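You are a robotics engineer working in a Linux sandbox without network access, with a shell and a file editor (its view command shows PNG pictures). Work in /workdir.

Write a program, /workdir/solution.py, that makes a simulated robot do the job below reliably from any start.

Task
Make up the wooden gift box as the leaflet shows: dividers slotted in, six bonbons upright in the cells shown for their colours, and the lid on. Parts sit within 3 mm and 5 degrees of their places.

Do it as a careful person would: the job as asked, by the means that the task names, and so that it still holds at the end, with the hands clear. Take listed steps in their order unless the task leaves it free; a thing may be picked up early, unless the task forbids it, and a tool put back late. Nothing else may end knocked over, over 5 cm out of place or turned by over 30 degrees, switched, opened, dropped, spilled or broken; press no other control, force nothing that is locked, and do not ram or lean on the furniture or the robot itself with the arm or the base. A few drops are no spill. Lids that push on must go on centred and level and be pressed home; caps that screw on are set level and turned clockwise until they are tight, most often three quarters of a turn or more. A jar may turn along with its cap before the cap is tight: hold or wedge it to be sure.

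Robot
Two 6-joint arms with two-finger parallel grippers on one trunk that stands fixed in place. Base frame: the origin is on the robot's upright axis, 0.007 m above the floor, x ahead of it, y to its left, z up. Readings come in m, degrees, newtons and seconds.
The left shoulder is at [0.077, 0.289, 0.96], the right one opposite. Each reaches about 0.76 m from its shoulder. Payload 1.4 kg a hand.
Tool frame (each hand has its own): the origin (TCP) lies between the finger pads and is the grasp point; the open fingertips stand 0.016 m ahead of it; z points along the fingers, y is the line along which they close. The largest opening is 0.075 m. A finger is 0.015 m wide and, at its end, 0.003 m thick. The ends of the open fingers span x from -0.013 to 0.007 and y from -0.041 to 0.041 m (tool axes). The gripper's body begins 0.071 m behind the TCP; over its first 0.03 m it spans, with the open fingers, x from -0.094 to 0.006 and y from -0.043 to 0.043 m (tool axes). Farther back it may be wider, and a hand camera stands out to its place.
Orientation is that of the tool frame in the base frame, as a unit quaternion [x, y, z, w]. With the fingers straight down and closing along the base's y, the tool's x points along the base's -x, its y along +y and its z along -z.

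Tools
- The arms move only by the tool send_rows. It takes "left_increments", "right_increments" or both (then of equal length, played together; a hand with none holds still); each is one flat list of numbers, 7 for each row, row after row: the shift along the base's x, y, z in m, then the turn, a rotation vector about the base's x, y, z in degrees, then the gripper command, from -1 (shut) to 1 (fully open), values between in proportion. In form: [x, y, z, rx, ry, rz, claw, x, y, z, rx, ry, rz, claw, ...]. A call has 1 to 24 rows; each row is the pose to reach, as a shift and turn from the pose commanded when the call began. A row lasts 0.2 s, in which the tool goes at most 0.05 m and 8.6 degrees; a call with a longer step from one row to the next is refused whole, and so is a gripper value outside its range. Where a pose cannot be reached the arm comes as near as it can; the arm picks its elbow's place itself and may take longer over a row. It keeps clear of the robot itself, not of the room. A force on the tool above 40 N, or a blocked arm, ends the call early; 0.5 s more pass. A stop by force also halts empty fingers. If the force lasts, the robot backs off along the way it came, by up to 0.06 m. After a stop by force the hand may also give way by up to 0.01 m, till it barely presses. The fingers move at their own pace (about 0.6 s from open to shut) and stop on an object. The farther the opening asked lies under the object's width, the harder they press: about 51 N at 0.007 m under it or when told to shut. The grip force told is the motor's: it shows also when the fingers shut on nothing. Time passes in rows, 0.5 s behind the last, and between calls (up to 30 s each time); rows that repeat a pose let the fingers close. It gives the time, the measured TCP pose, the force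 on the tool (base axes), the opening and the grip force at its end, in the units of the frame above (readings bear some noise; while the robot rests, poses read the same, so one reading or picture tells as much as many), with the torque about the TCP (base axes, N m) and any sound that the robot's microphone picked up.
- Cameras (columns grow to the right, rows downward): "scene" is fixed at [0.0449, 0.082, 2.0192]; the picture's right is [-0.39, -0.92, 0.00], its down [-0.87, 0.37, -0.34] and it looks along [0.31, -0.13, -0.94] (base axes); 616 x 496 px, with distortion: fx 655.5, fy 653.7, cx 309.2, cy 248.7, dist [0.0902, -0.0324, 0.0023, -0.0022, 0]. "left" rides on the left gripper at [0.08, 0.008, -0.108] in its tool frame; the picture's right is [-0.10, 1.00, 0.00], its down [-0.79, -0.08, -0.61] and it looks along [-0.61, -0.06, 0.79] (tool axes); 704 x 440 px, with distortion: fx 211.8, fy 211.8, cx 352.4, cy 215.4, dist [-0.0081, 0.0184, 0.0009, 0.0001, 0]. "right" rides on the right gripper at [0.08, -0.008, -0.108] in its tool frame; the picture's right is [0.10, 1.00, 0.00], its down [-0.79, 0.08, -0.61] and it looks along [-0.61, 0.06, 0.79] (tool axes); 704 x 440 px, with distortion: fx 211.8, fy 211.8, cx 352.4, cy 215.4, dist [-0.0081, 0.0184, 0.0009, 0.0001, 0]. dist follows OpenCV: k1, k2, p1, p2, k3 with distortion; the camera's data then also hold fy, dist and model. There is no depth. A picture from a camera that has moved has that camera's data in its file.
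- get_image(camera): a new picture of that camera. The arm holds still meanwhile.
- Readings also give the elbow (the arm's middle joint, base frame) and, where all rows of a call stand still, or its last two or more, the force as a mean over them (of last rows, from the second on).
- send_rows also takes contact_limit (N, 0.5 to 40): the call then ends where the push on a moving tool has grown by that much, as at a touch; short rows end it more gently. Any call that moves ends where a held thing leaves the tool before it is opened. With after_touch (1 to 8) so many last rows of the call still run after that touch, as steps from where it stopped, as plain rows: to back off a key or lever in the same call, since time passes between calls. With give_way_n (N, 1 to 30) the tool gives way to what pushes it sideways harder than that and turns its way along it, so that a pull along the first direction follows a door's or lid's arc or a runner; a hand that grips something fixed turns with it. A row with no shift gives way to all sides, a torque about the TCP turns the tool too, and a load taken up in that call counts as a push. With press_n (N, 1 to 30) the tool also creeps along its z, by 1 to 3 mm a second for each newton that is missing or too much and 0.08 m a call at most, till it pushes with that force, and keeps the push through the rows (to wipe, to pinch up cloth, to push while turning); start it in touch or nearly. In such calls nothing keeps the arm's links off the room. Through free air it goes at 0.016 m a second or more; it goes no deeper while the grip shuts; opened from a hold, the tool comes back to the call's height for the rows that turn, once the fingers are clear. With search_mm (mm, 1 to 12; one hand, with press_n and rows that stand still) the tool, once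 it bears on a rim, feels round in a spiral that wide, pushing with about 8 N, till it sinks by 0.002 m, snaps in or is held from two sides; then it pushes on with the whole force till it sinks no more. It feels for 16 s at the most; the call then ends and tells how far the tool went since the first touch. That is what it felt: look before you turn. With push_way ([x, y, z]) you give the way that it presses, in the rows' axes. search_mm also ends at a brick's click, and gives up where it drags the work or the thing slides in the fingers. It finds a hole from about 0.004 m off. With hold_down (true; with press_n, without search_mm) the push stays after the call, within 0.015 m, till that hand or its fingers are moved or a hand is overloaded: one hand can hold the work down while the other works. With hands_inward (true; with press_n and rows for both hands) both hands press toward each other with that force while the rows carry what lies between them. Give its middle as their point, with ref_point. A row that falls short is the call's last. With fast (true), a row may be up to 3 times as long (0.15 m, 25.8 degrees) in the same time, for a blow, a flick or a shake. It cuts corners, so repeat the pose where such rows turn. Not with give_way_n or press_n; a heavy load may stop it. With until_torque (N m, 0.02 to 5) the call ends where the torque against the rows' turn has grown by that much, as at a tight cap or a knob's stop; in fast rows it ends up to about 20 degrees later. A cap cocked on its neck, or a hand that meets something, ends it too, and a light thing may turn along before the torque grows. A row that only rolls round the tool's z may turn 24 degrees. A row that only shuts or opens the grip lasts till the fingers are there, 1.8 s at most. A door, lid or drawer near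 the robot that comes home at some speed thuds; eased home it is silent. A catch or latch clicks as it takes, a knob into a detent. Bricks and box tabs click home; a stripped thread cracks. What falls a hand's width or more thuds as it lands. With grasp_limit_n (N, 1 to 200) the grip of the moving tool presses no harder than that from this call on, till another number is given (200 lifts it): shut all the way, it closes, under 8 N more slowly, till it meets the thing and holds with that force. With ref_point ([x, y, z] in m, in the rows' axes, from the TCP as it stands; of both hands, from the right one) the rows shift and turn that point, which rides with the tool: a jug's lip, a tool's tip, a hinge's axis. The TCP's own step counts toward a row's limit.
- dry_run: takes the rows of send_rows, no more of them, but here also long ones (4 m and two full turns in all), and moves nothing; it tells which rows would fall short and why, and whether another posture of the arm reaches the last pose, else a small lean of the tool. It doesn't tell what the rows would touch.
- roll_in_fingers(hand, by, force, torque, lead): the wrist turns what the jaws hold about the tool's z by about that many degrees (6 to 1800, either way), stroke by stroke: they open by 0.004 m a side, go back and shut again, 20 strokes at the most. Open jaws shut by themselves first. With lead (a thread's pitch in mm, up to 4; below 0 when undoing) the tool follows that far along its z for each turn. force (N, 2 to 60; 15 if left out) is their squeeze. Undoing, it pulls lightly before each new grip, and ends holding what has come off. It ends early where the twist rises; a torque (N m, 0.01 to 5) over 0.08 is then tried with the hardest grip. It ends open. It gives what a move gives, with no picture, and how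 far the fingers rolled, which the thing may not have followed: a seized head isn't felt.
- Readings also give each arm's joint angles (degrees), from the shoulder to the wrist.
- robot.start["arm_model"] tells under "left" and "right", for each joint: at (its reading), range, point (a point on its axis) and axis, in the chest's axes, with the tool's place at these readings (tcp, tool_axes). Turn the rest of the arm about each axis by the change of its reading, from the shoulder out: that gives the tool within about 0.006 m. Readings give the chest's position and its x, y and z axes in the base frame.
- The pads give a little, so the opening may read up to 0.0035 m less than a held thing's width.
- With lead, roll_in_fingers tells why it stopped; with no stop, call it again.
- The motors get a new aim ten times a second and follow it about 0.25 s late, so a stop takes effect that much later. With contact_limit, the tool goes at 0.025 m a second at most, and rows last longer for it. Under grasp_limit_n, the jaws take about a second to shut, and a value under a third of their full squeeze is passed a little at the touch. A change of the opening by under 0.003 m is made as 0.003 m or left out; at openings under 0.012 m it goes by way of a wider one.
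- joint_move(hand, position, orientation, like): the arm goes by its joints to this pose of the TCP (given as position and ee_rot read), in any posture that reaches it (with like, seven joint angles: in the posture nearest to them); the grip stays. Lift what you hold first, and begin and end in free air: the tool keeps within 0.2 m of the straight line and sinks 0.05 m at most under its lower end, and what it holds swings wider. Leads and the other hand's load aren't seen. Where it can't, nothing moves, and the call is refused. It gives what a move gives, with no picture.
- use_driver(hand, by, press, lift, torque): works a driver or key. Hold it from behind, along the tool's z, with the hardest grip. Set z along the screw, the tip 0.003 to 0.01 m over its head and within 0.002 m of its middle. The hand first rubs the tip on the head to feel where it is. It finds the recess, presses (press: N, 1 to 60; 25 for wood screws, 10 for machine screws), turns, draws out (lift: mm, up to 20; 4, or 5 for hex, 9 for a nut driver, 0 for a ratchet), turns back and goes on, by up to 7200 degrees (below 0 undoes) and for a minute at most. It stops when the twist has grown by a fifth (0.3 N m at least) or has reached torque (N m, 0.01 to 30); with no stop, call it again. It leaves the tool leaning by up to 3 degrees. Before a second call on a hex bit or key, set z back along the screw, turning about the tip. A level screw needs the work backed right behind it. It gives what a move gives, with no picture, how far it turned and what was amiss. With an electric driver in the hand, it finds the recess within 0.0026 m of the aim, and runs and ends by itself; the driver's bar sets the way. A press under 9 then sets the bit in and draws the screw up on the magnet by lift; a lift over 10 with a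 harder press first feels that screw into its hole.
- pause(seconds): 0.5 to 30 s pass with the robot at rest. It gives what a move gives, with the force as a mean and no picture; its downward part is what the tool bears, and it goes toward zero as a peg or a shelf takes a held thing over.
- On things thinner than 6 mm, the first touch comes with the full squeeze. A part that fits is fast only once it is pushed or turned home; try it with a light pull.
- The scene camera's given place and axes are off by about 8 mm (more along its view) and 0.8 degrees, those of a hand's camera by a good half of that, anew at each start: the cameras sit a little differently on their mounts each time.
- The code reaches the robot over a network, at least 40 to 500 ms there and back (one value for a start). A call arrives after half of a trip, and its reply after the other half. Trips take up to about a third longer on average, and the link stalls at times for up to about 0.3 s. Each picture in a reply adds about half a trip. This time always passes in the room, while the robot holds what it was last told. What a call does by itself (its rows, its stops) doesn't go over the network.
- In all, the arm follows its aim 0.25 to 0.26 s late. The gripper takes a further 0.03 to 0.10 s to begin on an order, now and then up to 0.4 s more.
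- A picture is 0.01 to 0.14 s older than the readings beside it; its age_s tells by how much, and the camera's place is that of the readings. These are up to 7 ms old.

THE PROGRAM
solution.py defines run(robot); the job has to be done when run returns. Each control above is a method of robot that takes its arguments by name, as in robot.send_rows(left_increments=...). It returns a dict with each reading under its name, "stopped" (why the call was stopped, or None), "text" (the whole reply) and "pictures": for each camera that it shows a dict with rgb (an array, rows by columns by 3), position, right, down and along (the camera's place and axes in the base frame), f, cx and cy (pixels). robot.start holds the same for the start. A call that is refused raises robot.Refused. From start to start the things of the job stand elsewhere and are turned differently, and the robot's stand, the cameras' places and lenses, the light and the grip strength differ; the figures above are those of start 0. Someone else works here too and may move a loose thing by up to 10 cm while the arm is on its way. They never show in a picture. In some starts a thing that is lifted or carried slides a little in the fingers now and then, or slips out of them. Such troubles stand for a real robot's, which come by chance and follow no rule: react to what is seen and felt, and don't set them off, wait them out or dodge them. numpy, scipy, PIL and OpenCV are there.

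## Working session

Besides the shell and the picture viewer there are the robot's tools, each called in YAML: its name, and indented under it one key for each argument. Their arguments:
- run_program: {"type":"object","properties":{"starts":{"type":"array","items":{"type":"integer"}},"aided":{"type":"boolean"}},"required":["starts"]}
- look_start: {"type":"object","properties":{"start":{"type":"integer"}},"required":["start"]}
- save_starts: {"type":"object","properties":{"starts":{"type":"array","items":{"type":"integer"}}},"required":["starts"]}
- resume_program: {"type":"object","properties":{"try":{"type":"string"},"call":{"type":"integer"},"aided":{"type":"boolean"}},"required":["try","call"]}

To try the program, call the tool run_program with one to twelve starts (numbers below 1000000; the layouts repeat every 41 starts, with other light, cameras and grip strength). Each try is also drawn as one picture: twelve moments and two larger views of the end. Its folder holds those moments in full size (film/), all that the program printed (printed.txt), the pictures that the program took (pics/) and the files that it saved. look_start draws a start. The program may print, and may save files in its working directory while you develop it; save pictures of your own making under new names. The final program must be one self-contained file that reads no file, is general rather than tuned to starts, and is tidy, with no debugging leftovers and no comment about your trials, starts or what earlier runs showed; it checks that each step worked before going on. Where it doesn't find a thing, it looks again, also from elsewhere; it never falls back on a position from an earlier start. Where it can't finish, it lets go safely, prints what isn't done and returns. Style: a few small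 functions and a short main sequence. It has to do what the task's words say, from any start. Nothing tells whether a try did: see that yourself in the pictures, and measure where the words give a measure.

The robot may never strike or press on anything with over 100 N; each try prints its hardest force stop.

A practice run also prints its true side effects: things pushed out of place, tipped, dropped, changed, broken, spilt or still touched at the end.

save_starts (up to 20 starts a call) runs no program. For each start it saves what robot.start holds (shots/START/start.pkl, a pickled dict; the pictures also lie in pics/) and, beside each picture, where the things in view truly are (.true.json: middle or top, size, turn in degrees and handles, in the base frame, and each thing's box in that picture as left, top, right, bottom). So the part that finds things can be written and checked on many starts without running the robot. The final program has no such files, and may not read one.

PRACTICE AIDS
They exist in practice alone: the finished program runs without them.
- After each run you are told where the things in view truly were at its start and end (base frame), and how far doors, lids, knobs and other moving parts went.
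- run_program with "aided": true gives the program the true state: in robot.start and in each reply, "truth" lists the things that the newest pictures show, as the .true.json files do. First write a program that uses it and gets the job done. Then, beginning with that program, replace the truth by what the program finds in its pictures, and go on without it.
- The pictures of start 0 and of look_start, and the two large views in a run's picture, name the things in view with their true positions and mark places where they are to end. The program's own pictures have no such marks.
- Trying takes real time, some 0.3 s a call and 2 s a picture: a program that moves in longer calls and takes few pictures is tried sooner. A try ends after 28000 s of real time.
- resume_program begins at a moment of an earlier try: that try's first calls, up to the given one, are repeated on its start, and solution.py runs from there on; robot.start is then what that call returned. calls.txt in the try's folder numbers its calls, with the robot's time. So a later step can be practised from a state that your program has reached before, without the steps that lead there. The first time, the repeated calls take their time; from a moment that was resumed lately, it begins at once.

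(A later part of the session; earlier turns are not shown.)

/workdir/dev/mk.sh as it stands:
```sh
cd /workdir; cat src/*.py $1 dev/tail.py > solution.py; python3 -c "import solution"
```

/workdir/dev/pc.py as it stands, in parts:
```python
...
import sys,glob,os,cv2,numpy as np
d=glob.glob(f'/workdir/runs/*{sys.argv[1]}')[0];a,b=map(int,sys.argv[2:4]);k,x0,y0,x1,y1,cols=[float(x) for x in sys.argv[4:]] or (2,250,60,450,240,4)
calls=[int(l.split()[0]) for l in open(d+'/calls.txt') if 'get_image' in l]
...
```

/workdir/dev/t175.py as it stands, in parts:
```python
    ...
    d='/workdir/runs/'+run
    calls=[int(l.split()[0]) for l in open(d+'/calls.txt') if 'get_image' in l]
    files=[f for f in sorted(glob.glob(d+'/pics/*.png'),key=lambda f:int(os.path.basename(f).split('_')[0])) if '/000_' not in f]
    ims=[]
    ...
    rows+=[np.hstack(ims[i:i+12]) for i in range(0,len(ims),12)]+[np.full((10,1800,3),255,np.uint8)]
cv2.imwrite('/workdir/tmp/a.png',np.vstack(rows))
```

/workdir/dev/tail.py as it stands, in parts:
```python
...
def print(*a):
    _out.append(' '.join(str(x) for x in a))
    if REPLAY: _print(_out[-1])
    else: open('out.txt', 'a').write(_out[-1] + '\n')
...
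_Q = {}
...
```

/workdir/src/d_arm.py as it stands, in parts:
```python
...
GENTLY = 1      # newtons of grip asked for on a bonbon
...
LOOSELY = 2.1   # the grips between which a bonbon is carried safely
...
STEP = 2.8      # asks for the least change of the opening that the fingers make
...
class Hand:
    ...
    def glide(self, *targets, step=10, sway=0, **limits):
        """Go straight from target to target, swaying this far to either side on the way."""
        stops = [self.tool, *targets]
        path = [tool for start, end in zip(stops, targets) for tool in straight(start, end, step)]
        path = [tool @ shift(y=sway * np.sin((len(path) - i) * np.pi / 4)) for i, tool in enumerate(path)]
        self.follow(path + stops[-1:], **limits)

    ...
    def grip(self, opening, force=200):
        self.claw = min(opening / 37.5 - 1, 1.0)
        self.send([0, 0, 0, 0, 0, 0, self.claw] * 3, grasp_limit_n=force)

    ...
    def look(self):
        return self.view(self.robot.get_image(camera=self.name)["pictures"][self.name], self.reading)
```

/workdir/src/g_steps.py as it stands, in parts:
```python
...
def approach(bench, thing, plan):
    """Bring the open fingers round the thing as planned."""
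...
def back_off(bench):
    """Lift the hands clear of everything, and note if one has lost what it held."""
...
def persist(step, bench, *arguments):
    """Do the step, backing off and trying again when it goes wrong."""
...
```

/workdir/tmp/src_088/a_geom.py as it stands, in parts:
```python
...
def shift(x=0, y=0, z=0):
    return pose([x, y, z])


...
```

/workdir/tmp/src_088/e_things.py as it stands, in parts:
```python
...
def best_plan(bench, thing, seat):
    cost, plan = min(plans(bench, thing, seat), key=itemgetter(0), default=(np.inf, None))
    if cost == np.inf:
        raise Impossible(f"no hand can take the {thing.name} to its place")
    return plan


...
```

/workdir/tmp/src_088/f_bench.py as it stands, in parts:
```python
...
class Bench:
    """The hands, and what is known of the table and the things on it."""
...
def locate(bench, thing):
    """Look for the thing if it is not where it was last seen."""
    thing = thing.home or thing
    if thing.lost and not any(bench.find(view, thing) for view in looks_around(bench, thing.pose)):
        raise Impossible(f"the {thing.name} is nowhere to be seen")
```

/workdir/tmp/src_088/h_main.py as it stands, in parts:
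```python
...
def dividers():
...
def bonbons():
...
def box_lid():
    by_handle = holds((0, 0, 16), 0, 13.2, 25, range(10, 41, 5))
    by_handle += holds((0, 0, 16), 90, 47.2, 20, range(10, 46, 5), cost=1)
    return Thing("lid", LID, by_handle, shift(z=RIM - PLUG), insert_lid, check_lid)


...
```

```bash
cd /workdir; cat > dev/pn.py <<'E'
"""pictures by call number: pn.py RUN k x0 y0 x1 y1 cols n n n"""
import sys,glob,os,cv2,numpy as np
d=glob.glob(f'/workdir/runs/*{sys.argv[1]}')[0];k=float(sys.argv[2]);x0,y0,x1,y1,cols,*N=map(int,sys.argv[3:])
calls=[int(l.split()[0]) for l in open(d+'/calls.txt') if 'get_image' in l]
files=[f for f in sorted(glob.glob(d+'/pics/*.png'),key=lambda f:int(os.path.basename(f).split('_')[0])) if '/000_' not in f]
print(len(calls),len(files)); ims=[]
for n,f in zip(calls,files):
    if n in N:
        im=cv2.resize(cv2.imread(f)[y0:y1,x0:x1],None,fx=k,fy=k,interpolation=cv2.INTER_CUBIC)
        im=np.uint8(255*(im/255)**.7);cv2.putText(im,f'{n}',(3,16),0,.55,(0,255,255),2);ims.append(im)
while len(ims)%cols: ims.append(ims[0]*0)
cv2.imwrite('/workdir/tmp/a.png',np.vstack([np.hstack(ims[i:i+cols]) for i in range(0,len(ims),cols)]))
E
python3 dev/pn.py 090_start246 1.6 260 40 460 240 4 799 803 807 811; grep -n "def find" -A32 src/f_bench.py | sed -n '/def find(self/,/^[0-9]*-    def [a-z]/p'; grep -n "def match_tipped" -A16 src/c_vision.py;  grep -n "def best_match" -A14 src/c_vision.py
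```

```text
238 238
36:    def find(self, view, thing):
37-        """Note where the view shows the thing; tells whether it does."""
38-        if thing.home:
39-            if self.find(view, thing.home) and thing.home is self.rack:
40-                frame, _ = fit(view, thing.shape, thing.pose, (2, 0.3, 0.1, 6, 0.1, 0.3))
41-                thing.offset = thing.offset @ shift(x=(inv(thing.pose) @ frame)[0, 3])
42-            return not thing.home.lost
43-        frame = self.resting_pose(view, thing)
44-        thing.lost = frame is None
45-        if not thing.lost:
46-            turned, symmetry = heading(inv(frame) @ thing.pose), thing.shape.symmetry
47-            thing.place(frame @ turn(z=symmetry * round(turned / symmetry)))
48-        return not thing.lost
49-
50-    def resting_pose(self, view, thing):
183:def match_tipped(view, shapes, guesses, reach):
184-    """Which of these shapes of a bonbon is seen within reach of a guess: how clearly, the shape, its pose."""
185-    def best(shape, guess, reach, step, depths=(0,)):
186-        across, eye = np.arange(-reach, reach + 0.1, step), view.eye(guess)
187-        frames = guess @ pose(grid(across, across, depths) @ facing_axes(eye))
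188-        try:
189-            scores = edge_score(view, field, shape, frames)
190-        except Trouble:
191-            return 0, shape, guess
192-        scores += 0.4 * colour_score(view, shape.spots_from(eye), frames)
193-        return scores.max(), shape, frames[scores.argmax()]
194-
195-    field = view.edge_field(0.7)
196-    rough = [max((best(shape, guess, reach, 1.2) for guess in guesses), key=itemgetter(0)) for shape in shapes]
197-    return max((best(shape, frame, 0.6, 0.6, range(-4, 5, 2)) for _, shape, frame in rough), key=itemgetter(0))
198-
199-
225:def best_match(view, shape, guesses, freedom):
226-    """The best pose that any of the guesses leads to and its quality; no pose if none is sound."""
227-    solid = isinstance(shape, Solid)
228-
229-    def starts(guess):
230-        yield guess
231-        yield home_in(view, shape, guess)
232-        if solid and best is not None:      # one side of a wall is like the other
233-            yield from guess @ pose(circle(4, 0, 8))
234-            ways = np.array([(1, 0, 0), (0, 1, 0), unit(view.eye(best))])
235-            yield from levelled(best) @ pose(np.vstack([np.zeros(3), 7 * ways, -7 * ways]))
236-
237-    best, best_quality, best_score = None, 0, -np.inf
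238-    for guess in guesses:
239-        with suppress(Trouble):
```

View /workdir/tmp/a.png

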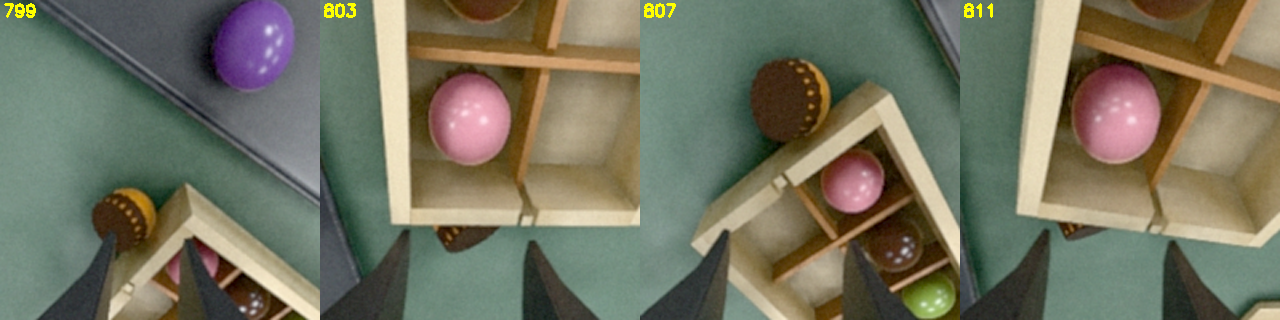

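```bash
cd /workdir; cat > dev/x20.py <<'E'


def run(robot):
    bench = Bench(robot, [*dividers(), *bonbons(), box_lid()])
    persist(survey, bench); rng = np.random.default_rng(int(bench.table * 100))
    for part in bench.bonbons:
        try:
            locate(bench, part)
            plan = best_plan(bench, part, bench.box.pose @ part.seat); hand = plan.hand; _Q['facing'] = plan.facing
            approach(bench, part, plan)
            for i in range(16):
                hand.grip(44); hand.grip(rng.uniform(31.4, 33.6)); n = REC.n - 1
                for k in range(6):
                    hand.grip(hand.opening - STEP, GENTLY)
                    if hand.squeeze > LOOSELY: break
                    w = hand.opening
                    for o in (w + STEP, w - 0.75, w - 1 + STEP): hand.grip(o)
                print(' EXP', part.name[:2], ' '.join('%.1f/%.1f' % (r[hand.name + '_gripper_width'] * 1e3, r[hand.name + '_grip_force']) for _, _, r in REC.log[n:]))
            hand.grip(44); hand.glide(shift(z=45) @ hand.tool)
        except (Trouble, Impossible) as e: print(' BAD', part.name, e); back_off(bench)
E
sh dev/mk.sh dev/x20.py
```

```text
(no output)
```

run_program:
  starts: [359,362,334]
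  aided: true

```text
start 359: the program ran to its end; ended at 1080 s after 759 calls; force stops 0; side effects: none; picture: runs/091_start359/film.png
truly, at the start (base frame, m): wooden gift box middle [0.46, 0.11, 0.757], turned -169.0 degrees; long divider middle [0.344, 0.286, 0.758], turned -27.0 degrees; short divider middle [0.326, 0.251, 0.758], turned -27.0 degrees; short divider middle [0.308, 0.215, 0.758], turned -27.0 degrees; brown bonbon middle [0.334, -0.027, 0.754], turned 90.0 degrees; purple bonbon middle [0.392, -0.027, 0.754], turned 90.0 degrees; green bonbon middle [0.392, -0.085, 0.754], turned 90.0 degrees; orange bonbon middle [0.45, -0.027, 0.754], turned 90.0 degrees; pink bonbon middle [0.45, -0.085, 0.754], turned 90.0 degrees; white bonbon middle [0.508, -0.085, 0.754], turned 90.0 degrees; gift box lid middle [0.492, 0.391, 0.752], turned 97.0 degrees; slat rack middle [0.326, 0.251, 0.746], turned -117.0 degrees; bonbon dish middle [0.421, -0.056, 0.741], turned -90.0 degrees; yellow bonbon middle [0.334, -0.085, 0.754], turned 90.0 degrees; blue bonbon middle [0.508, -0.027, 0.754], turned 90.0 degrees; gift box leaflet middle [0.721, 0.174, 0.87], turned -93.0 degrees
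truly, at the end (base frame, m): wooden gift box middle [0.46, 0.11, 0.757], turned -169.0 degrees; long divider middle [0.344, 0.286, 0.758], turned -27.0 degrees; short divider middle [0.326, 0.251, 0.758], turned -27.0 degrees; short divider middle [0.308, 0.215, 0.758], turned -27.0 degrees; brown bonbon middle [0.334, -0.027, 0.754], turned 90.0 degrees; purple bonbon middle [0.392, -0.028, 0.754], turned 90.0 degrees; green bonbon middle [0.393, -0.085, 0.754], turned 88.0 degrees; orange bonbon middle [0.449, -0.026, 0.754], turned 90.0 degrees; pink bonbon middle [0.45, -0.088, 0.754], turned 90.0 degrees; white bonbon middle [0.507, -0.083, 0.754], turned 91.0 degrees; gift box lid middle [0.492, 0.391, 0.752], turned 97.0 degrees; bonbon dish middle [0.42, -0.056, 0.741], turned -90.0 degrees; yellow bonbon middle [0.334, -0.085, 0.754], turned 90.0 degrees; blue bonbon middle [0.508, -0.027, 0.754], turned 90.0 degrees; slat rack middle [0.326, 0.251, 0.746], turned -117.0 degrees; gift box leaflet middle [0.721, 0.174, 0.87], turned -93.0 degrees
END calls 759 pics 26 t 1080.3 cpu 52

start 362: the program ran to its end; ended at 1196 s after 790 calls; force stops 0; side effects: none; picture: runs/091_start362/film.png
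truly, at the start (base frame, m): wooden gift box middle [0.471, 0.181, 0.765], turned 121.0 degrees; long divider middle [0.334, 0.417, 0.766], turned 36.0 degrees; short divider middle [0.357, 0.385, 0.766], turned 36.0 degrees; short divider middle [0.38, 0.352, 0.766], turned 36.0 degrees; brown bonbon middle [0.361, 0.01, 0.761], turned 91.0 degrees; purple bonbon middle [0.419, 0.01, 0.761], turned 91.0 degrees; green bonbon middle [0.419, -0.048, 0.761], turned 91.0 degrees; orange bonbon middle [0.477, 0.011, 0.761], turned 91.0 degrees; pink bonbon middle [0.477, -0.047, 0.761], turned 91.0 degrees; white bonbon middle [0.535, -0.046, 0.761], turned 91.0 degrees; gift box lid middle [0.495, 0.461, 0.759], turned -67.0 degrees; slat rack middle [0.357, 0.385, 0.754], turned -54.0 degrees; yellow bonbon middle [0.361, -0.048, 0.761], turned 91.0 degrees; bonbon dish middle [0.448, -0.018, 0.749], turned -89.0 degrees; blue bonbon middle [0.535, 0.012, 0.761], turned 91.0 degrees; gift box leaflet middle [0.729, 0.297, 0.877], turned -88.0 degrees
truly, at the end (base frame, m): wooden gift box middle [0.471, 0.181, 0.765], turned 121.0 degrees; long divider middle [0.334, 0.417, 0.766], turned 36.0 degrees; short divider middle [0.357, 0.385, 0.766], turned 36.0 degrees; short divider middle [0.38, 0.352, 0.766], turned 36.0 degrees; brown bonbon middle [0.361, 0.011, 0.761], turned 91.0 degrees; purple bonbon middle [0.419, 0.01, 0.761], turned 89.0 degrees; green bonbon middle [0.42, -0.048, 0.761], turned 92.0 degrees; orange bonbon middle [0.477, 0.01, 0.761], turned 90.0 degrees; pink bonbon middle [0.482, -0.048, 0.761], turned 91.0 degrees; white bonbon middle [0.538, -0.046, 0.761], turned 93.0 degrees; gift box lid middle [0.495, 0.461, 0.759], turned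 -67.0 degrees; bonbon dish middle [0.448, -0.018, 0.749], turned -89.0 degrees; yellow bonbon middle [0.361, -0.048, 0.761], turned 91.0 degrees; blue bonbon middle [0.535, 0.012, 0.761], turned 91.0 degrees; slat rack middle [0.357, 0.385, 0.754], turned -54.0 degrees; gift box leaflet middle [0.729, 0.297, 0.877], turned -88.0 degrees
END calls 790 pics 25 t 1195.7 cpu 41

start 334: the program ran to its end; ended at 1186 s after 884 calls; force stops 0; side effects: bonbon matcha broken; picture: runs/091_start334/film.png
truly, at the start (base frame, m): wooden gift box middle [0.384, 0.113, 0.763], turned 172.0 degrees; long divider middle [0.278, 0.37, 0.764], turned -11.0 degrees; short divider middle [0.27, 0.33, 0.764], turned -11.0 degrees; short divider middle [0.263, 0.291, 0.764], turned -11.0 degrees; brown bonbon middle [0.314, -0.033, 0.76], turned 94.0 degrees; purple bonbon middle [0.372, -0.03, 0.76], turned 94.0 degrees; green bonbon middle [0.375, -0.088, 0.76], turned 94.0 degrees; orange bonbon middle [0.43, -0.026, 0.76], turned 94.0 degrees; pink bonbon middle [0.433, -0.084, 0.76], turned 94.0 degrees; white bonbon middle [0.491, -0.08, 0.76], turned 94.0 degrees; gift box lid middle [0.5, 0.367, 0.758], turned 80.0 degrees; slat rack middle [0.27, 0.33, 0.752], turned -101.0 degrees; blue bonbon middle [0.488, -0.022, 0.76], turned 94.0 degrees; bonbon dish middle [0.402, -0.057, 0.747], turned -86.0 degrees; yellow bonbon middle [0.317, -0.091, 0.76], turned 94.0 degrees; gift box leaflet middle [0.739, 0.199, 0.876], turned -98.0 degrees
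truly, at the end (base frame, m): wooden gift box middle [0.384, 0.113, 0.763], turned 172.0 degrees; long divider middle [0.278, 0.37, 0.764], turned -11.0 degrees; short divider middle [0.27, 0.33, 0.764], turned -11.0 degrees; short divider middle [0.263, 0.291, 0.764], turned -11.0 degrees; brown bonbon middle [0.314, -0.034, 0.76], turned 93.0 degrees; purple bonbon middle [0.372, -0.03, 0.76], turned 93.0 degrees; green bonbon middle [0.376, -0.088, 0.76], turned 96.0 degrees; orange bonbon middle [0.429, -0.025, 0.76], turned 93.0 degrees; pink bonbon middle [0.433, -0.084, 0.76], turned 95.0 degrees; white bonbon middle [0.492, -0.08, 0.76], turned 94.0 degrees; gift box lid middle [0.5, 0.367, 0.758], turned 80.0 degrees; bonbon dish middle [0.402, -0.057, 0.747], turned -86.0 degrees; yellow bonbon middle [0.317, -0.091, 0.76], turned 94.0 degrees; blue bonbon middle [0.488, -0.023, 0.76], turned 94.0 degrees; slat rack middle [0.27, 0.33, 0.752], turned -101.0 degrees; gift box leaflet middle [0.739, 0.199, 0.876], turned -98.0 degrees
END calls 884 pics 27 t 1185.5 cpu 54
```

```bash
cd /workdir; cat > dev/t180.py <<'E'
import glob,sys,numpy as np
for f in sorted(glob.glob(f'/workdir/runs/{sys.argv[1]}*/out.txt')):
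    A=[];B=[];bad=[]
    for l in open(f):
        if l.startswith(' EXP'):
            s=[tuple(map(float,x.split('/'))) for x in l.split()[2:]]
            a=[x[1] for x in s[3::4]]; b=[x[1] for x in s[5::4]]; A+=a;B+=b
            if max(a+b+[0])>5.7: bad.append(l.strip()[4:150])
    print(f[14:26],len(A),'firm',np.histogram(A,range(0,11))[0],'gentle',np.histogram(B,range(0,11))[0],len(bad)); print('\n'.join(bad[:4]))
E
python3 dev/t180.py 091
```

```text
091_start334 126 firm [25 31 47 16  1  1  5  0  0  0] gentle [19 27 33 34  8  4  0  0  0  0] 6
br 31.4/0.0 27.7/2.1 30.7/0.0 26.7/6.8 29.7/0.1 27.4/3.5
br 32.3/0.1 28.7/0.1 31.7/0.0 28.1/2.0 31.0/0.0 28.1/1.1 31.4/0.1 26.7/6.7 29.7/0.1 27.4/4.3
br 33.3/0.1 29.4/0.0 32.3/0.1 28.4/1.1 31.4/0.1 28.7/0.4 31.7/0.0 28.1/2.6 31.0/0.0 28.1/1.3 31.4/0.1 26.7/6.9 29.7/0.0 26.7/5.9
or 33.0/0.1 29.0/0.9 32.3/0.2 27.4/6.4 30.4/0.1 27.4/5.5
091_start359 96 firm [ 9 19 50 17  1  0  0  0  0  0] gentle [ 4 21 26 33 12  0  0  0  0  0] 0

091_start362 106 firm [11 21 49 25  0  0  0  0  0  0] gentle [ 3 25 25 41 12  0  0  0  0  0] 0
```

```bash
cd /workdir; wc -l src/*.py; cat src/d_arm.py
```

```text
  100 src/a_geom.py
  208 src/b_shapes.py
  269 src/c_vision.py
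  225 src/d_arm.py
  105 src/e_things.py
  191 src/f_bench.py
  587 src/g_steps.py
   45 src/h_main.py
 1730 total
# -------------------------------------------------------------------------------------- arms

DOWN = turn(y=180)
REACH = 510     # from the shoulder to the wrist's first joint
GENTLY = 1      # newtons of grip asked for on a bonbon
BARELY = 0.45   # the least grip that can be told from none
LOOSELY = 2.1   # the grips between which a bonbon is carried safely
FIRMLY = 4.4
FIRMNESS = 2.4  # newtons by which the grip grows with each mm
SNUG = 31.2     # the opening that just clears a bonbon
STEP = 2.8      # asks for the least change of the opening that the fingers make


def hand_pose(x, y, z, yaw=0, tilt=0):
    """The tool pose whose fingertips reach down to this point, turned and leaning back."""
    height = z + 6 * abs(np.sin(np.radians(tilt)))
    return shift(x, y, height) @ turn(z=yaw) @ turn(y=-tilt) @ DOWN @ shift(z=-TIP)


def posture(side, tools):
    """A point on each of the arm's six joint axes, and those axes, at these tool poses."""
    x, z = tools[..., :3, 0], tools[..., :3, 2]
    wrist = tools[..., :3, 3] - 43.8 * x - 166.2 * z
    foot = np.broadcast_to([60.0, 300 * side, 960], wrist.shape)
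    out = unit((wrist - foot) * [1, 1, 0])
    across = np.cross(UP, out)
    down = unit(z - dot(z, across) * across)
    shoulder, cuff = foot + 20 * out, wrist - 74 * down
    way = unit(cuff - shoulder)
    span = dot(cuff - shoulder, way)
    ahead = np.minimum((span ** 2 + 264 ** 2 - 252.2 ** 2) / (2 * span), 264)
    elbow = shoulder + ahead * way + np.sqrt(264 ** 2 - ahead ** 2) * np.cross(way, across)
    return ([foot, shoulder, elbow, cuff, wrist, wrist],
            [np.cross(out, across), across, across, across, np.cross(down, across), z])


def slack(side, tools):
    """How far these tool poses lie inside the arm's limits, in mm or degrees."""
    (_, shoulder, elbow, cuff, _, _), (_, across, _, _, _, z) = posture(side, tools)
    down = unit(z - dot(z, across) * across)
    bend = np.arccos(np.clip(dot(unit(cuff - elbow), down), -1, 1))
    roll = np.arctan2(dot(tools[..., :3, 0], across), dot(tools[..., :3, 1], across))
    camera_and_back = moved(tools, [(80, 8 * side, -108), (-68, 26, -48), (-68, -26, -48)])
    ahead, _, high = np.moveaxis(camera_and_back, -1, 0)
    off_body = np.maximum(ahead - 189, np.minimum(ahead - 140, high - 866))
    return np.concatenate([REACH - norm(cuff - shoulder, axis=-1, keepdims=True), off_body,
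                           99 - np.degrees(bend), 112 - abs(np.degrees(roll))], -1).min(-1)


def within_reach(side, tools):
    """These tool poses, drawn in toward the shoulder where the arm is too short for them."""
    (_, shoulder, _, cuff, _, _), _ = posture(side, tools)
    excess = np.maximum(norm(cuff - shoulder, axis=-1, keepdims=True) - REACH - 2, 0)
    return pose(excess * unit((shoulder - cuff) * [1, 1, 0])) @ tools


def skewing(side, tools, errors):
    """The motion of the tool that these errors of the joints' angles make."""
    motion = np.eye(4)
    for point, axis, error in zip(*posture(side, tools), errors):
        motion = motion @ displaced(np.concatenate([point, axis * error], -1)) @ pose(-point)
    return motion


def eased(count):
    return (1 - np.cos(np.linspace(0, np.pi, int(np.ceil(count * np.pi / 2)) + 2)[1:])) / 2


def straight(start, end, step):
    """Poses from start to end, setting off and arriving gently, at most `step` apart."""
    change = offsets_of(inv(start) @ end)
    shares = eased(max(norm(change[:3]) / step, norm(change[3:]) / min(step / 2, 7)))
    return list(start @ displaced(shares[:, None] * change))


def in_rows(start, path):
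    """The path's poses, with more between any that lie too far apart for one row."""
    for end in path:
        change = offsets_of(inv(start) @ end)
        count = int(max(norm(change[:3]) / 49, norm(change[3:]) / 8.5)) + 1
        yield from start @ displaced(np.linspace(0, change, count + 1)[1:])
        start = end


def swing(side, start, end):
    """Poses from start to end that turn the hand the way round that its wrist allows."""
    def values(tool):
        across = posture(side, tool)[1][1]
        facing = np.degrees(np.arctan2(-across[0], across[1]))
        yaw, *rest = Rotation.from_matrix((tool @ DOWN)[:3, :3]).as_euler("ZYX", degrees=True)
        return np.r_[tool[:3, 3], facing + wrapped(yaw - facing), rest]

    change = values(end) - values(start)
    rows = values(start) + eased(max(norm(change[:3]) / 40, abs(change[3:]).sum() / 7))[:, None] * change
    return list(pose(rows[:, :3], Rotation.from_euler("ZYX", rows[:, 3:], degrees=True).as_matrix()) @ DOWN)


class Hand:
    """One arm with its gripper and camera."""

    def __init__(self, robot, name, side):
        self.robot, self.name, self.side = robot, name, side
        self.errors, self.cast, self.claw, self.spread = np.zeros(6), 0, 1.0, 75
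        self.held, self.hold, self.grasp, self.taken_at = None, None, np.eye(4), None
        self.note(robot.start)
        self.command, self.sag = self.reading, np.zeros(3)
        self.mount = inv(self.reading) @ camera_pose(robot.start["pictures"][name])

    def note(self, reply):
        axes = Rotation.from_quat(reply[self.name + "_ee_rot"]).as_matrix()
        self.reading = pose(np.array(reply[self.name + "_position"]) * 1000, axes)
        self.opening = reply[self.name + "_gripper_width"] * 1000
        self.squeeze, self.push = reply[self.name + "_grip_force"], reply[self.name + "_wrist_force"][2]

    @property
    def tool(self):
        return skewing(self.side, self.reading, self.errors) @ self.reading

    def readings(self, tools, rounds=4):
        """What the arm reads with the tool at these poses."""
        readings = tools
        for _ in range(rounds):
            readings = inv(skewing(self.side, readings, self.errors)) @ tools
        return readings

    def send(self, rows, **limits):
        try:
            reply = self.robot.send_rows(**{self.name + "_increments": np.ravel(rows).tolist()}, **limits)
        except self.robot.Refused as refusal:
            raise Trouble(f"the {self.name} arm refuses to move: {refusal}") from None
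        self.note(reply)
        return reply

    def follow(self, path, **limits):
        """Take the tool through these poses, allowing for the joints' errors and their sag."""
        aims = within_reach(self.side, pose(-self.sag) @ self.readings(np.array(path)))
        aims = list(in_rows(self.command, aims))
        for some in np.array_split(aims, (len(aims) + 23) // 24):
            turns = Rotation.from_matrix((some @ inv(self.command))[:, :3, :3]).as_rotvec(degrees=True)
            rows = np.c_[(some - self.command)[:, :3, 3] / 1000, turns, [self.claw] * len(some)]
            reply = self.send(rows, **limits)
            self.command = self.reading
            if reply["stopped"]:
                raise Trouble(f"the {self.name} hand was stopped: {reply['stopped']}")
            if "out of reach" in reply["text"]:
                return
            self.command = some[-1]

    def allow_for_lag(self, share):
        self.sag += share * np.clip((self.reading - self.command)[:3, 3] - self.sag, -5, 5)

    def glide(self, *targets, step=10, sway=0, **limits):
        """Go straight from target to target, swaying this far to either side on the way."""
        stops = [self.tool, *targets]
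        path = [tool for start, end in zip(stops, targets) for tool in straight(start, end, step)]
        path = [tool @ shift(y=sway * np.sin((len(path) - i) * np.pi / 4)) for i, tool in enumerate(path)]
        self.follow(path + stops[-1:], **limits)

    def settle(self, target):
        """Come down on the target from above: the joints' friction then acts alike each time."""
        self.glide(shift(z=7) @ target, target, step=3)
        self.allow_for_lag((0.8, 0.9, 0.55))

    def press(self, force):
        """Push straight down with about this many newtons, and ease off again."""
        with suppress(Trouble):
            self.glide(shift(z=-20) @ self.tool, step=2, contact_limit=force)
        self.glide(shift(z=-2) @ self.tool)

    def travel(self, target, height):
        """Go to the target, with the tool no lower than this height on the way across."""
        for _ in range(3):
            start, end = (shift(z=max(0, height - p[2, 3])) @ p for p in (self.tool, target))
            self.follow(straight(self.tool, start, 15) + swing(self.side, start, end)
                        + straight(end, target, 15) + [target])
            if norm((self.tool - target)[:3, 3]) < 50:
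                self.allow_for_lag(0.4)
                return
            to_easy_reach = unit([380, 200 * self.side] - self.tool[:2, 3])
            self.glide(shift(*30 * to_easy_reach) @ self.tool)
        raise Trouble(f"the {self.name} hand does not get where it should")

    def grip(self, opening, force=200):
        self.claw = min(opening / 37.5 - 1, 1.0)
        self.send([0, 0, 0, 0, 0, 0, self.claw] * 3, grasp_limit_n=force)

    def release(self):
        """Open just clear of a bonbon."""
        self.grip(max(self.opening + STEP, SNUG - 1))
        self.held = None

    def pinch(self, in_cell):
        """Close on a bonbon by a single step, as a second one may dent it, and anew till the grip suits."""
        openings = [self.hold.width + STEP]
        for _ in range(15):
            for opening in openings:
                self.grip(opening)
            if self.push > 4:       # fingertips that drag on something close with a jerk
                self.glide(shift(z=min(self.push + 1, 8)) @ self.tool)
            start = self.opening
            self.grip(start - STEP, GENTLY)
            if self.squeeze > FIRMLY:
                openings = [self.opening + STEP + 1]
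            elif self.squeeze > (BARELY if in_cell else LOOSELY) or self.opening < self.hold.least:
                return
            elif in_cell:
                openings = [self.opening + STEP]
            else:                   # a slightly narrower start can only be had by way of a wide one
                openings = [self.spread, start - 1.1 + self.squeeze / FIRMNESS]

    def is_gripping(self):
        for _ in range(4):          # a faint grip does not show in every reading
            if self.squeeze > BARELY:
                return self.hold.least < self.opening < self.hold.width + 1.2
            self.send([0, 0, 0, 0, 0, 0, self.claw])
        return False

    def view(self, picture, reading):
        tool = skewing(self.side, reading, self.errors) @ reading
        return View(picture, tool @ self.mount, self.cast).without(tool, gripper_hulls(self.opening))

    def look(self):
        return self.view(self.robot.get_image(camera=self.name)["pictures"][self.name], self.reading)
```

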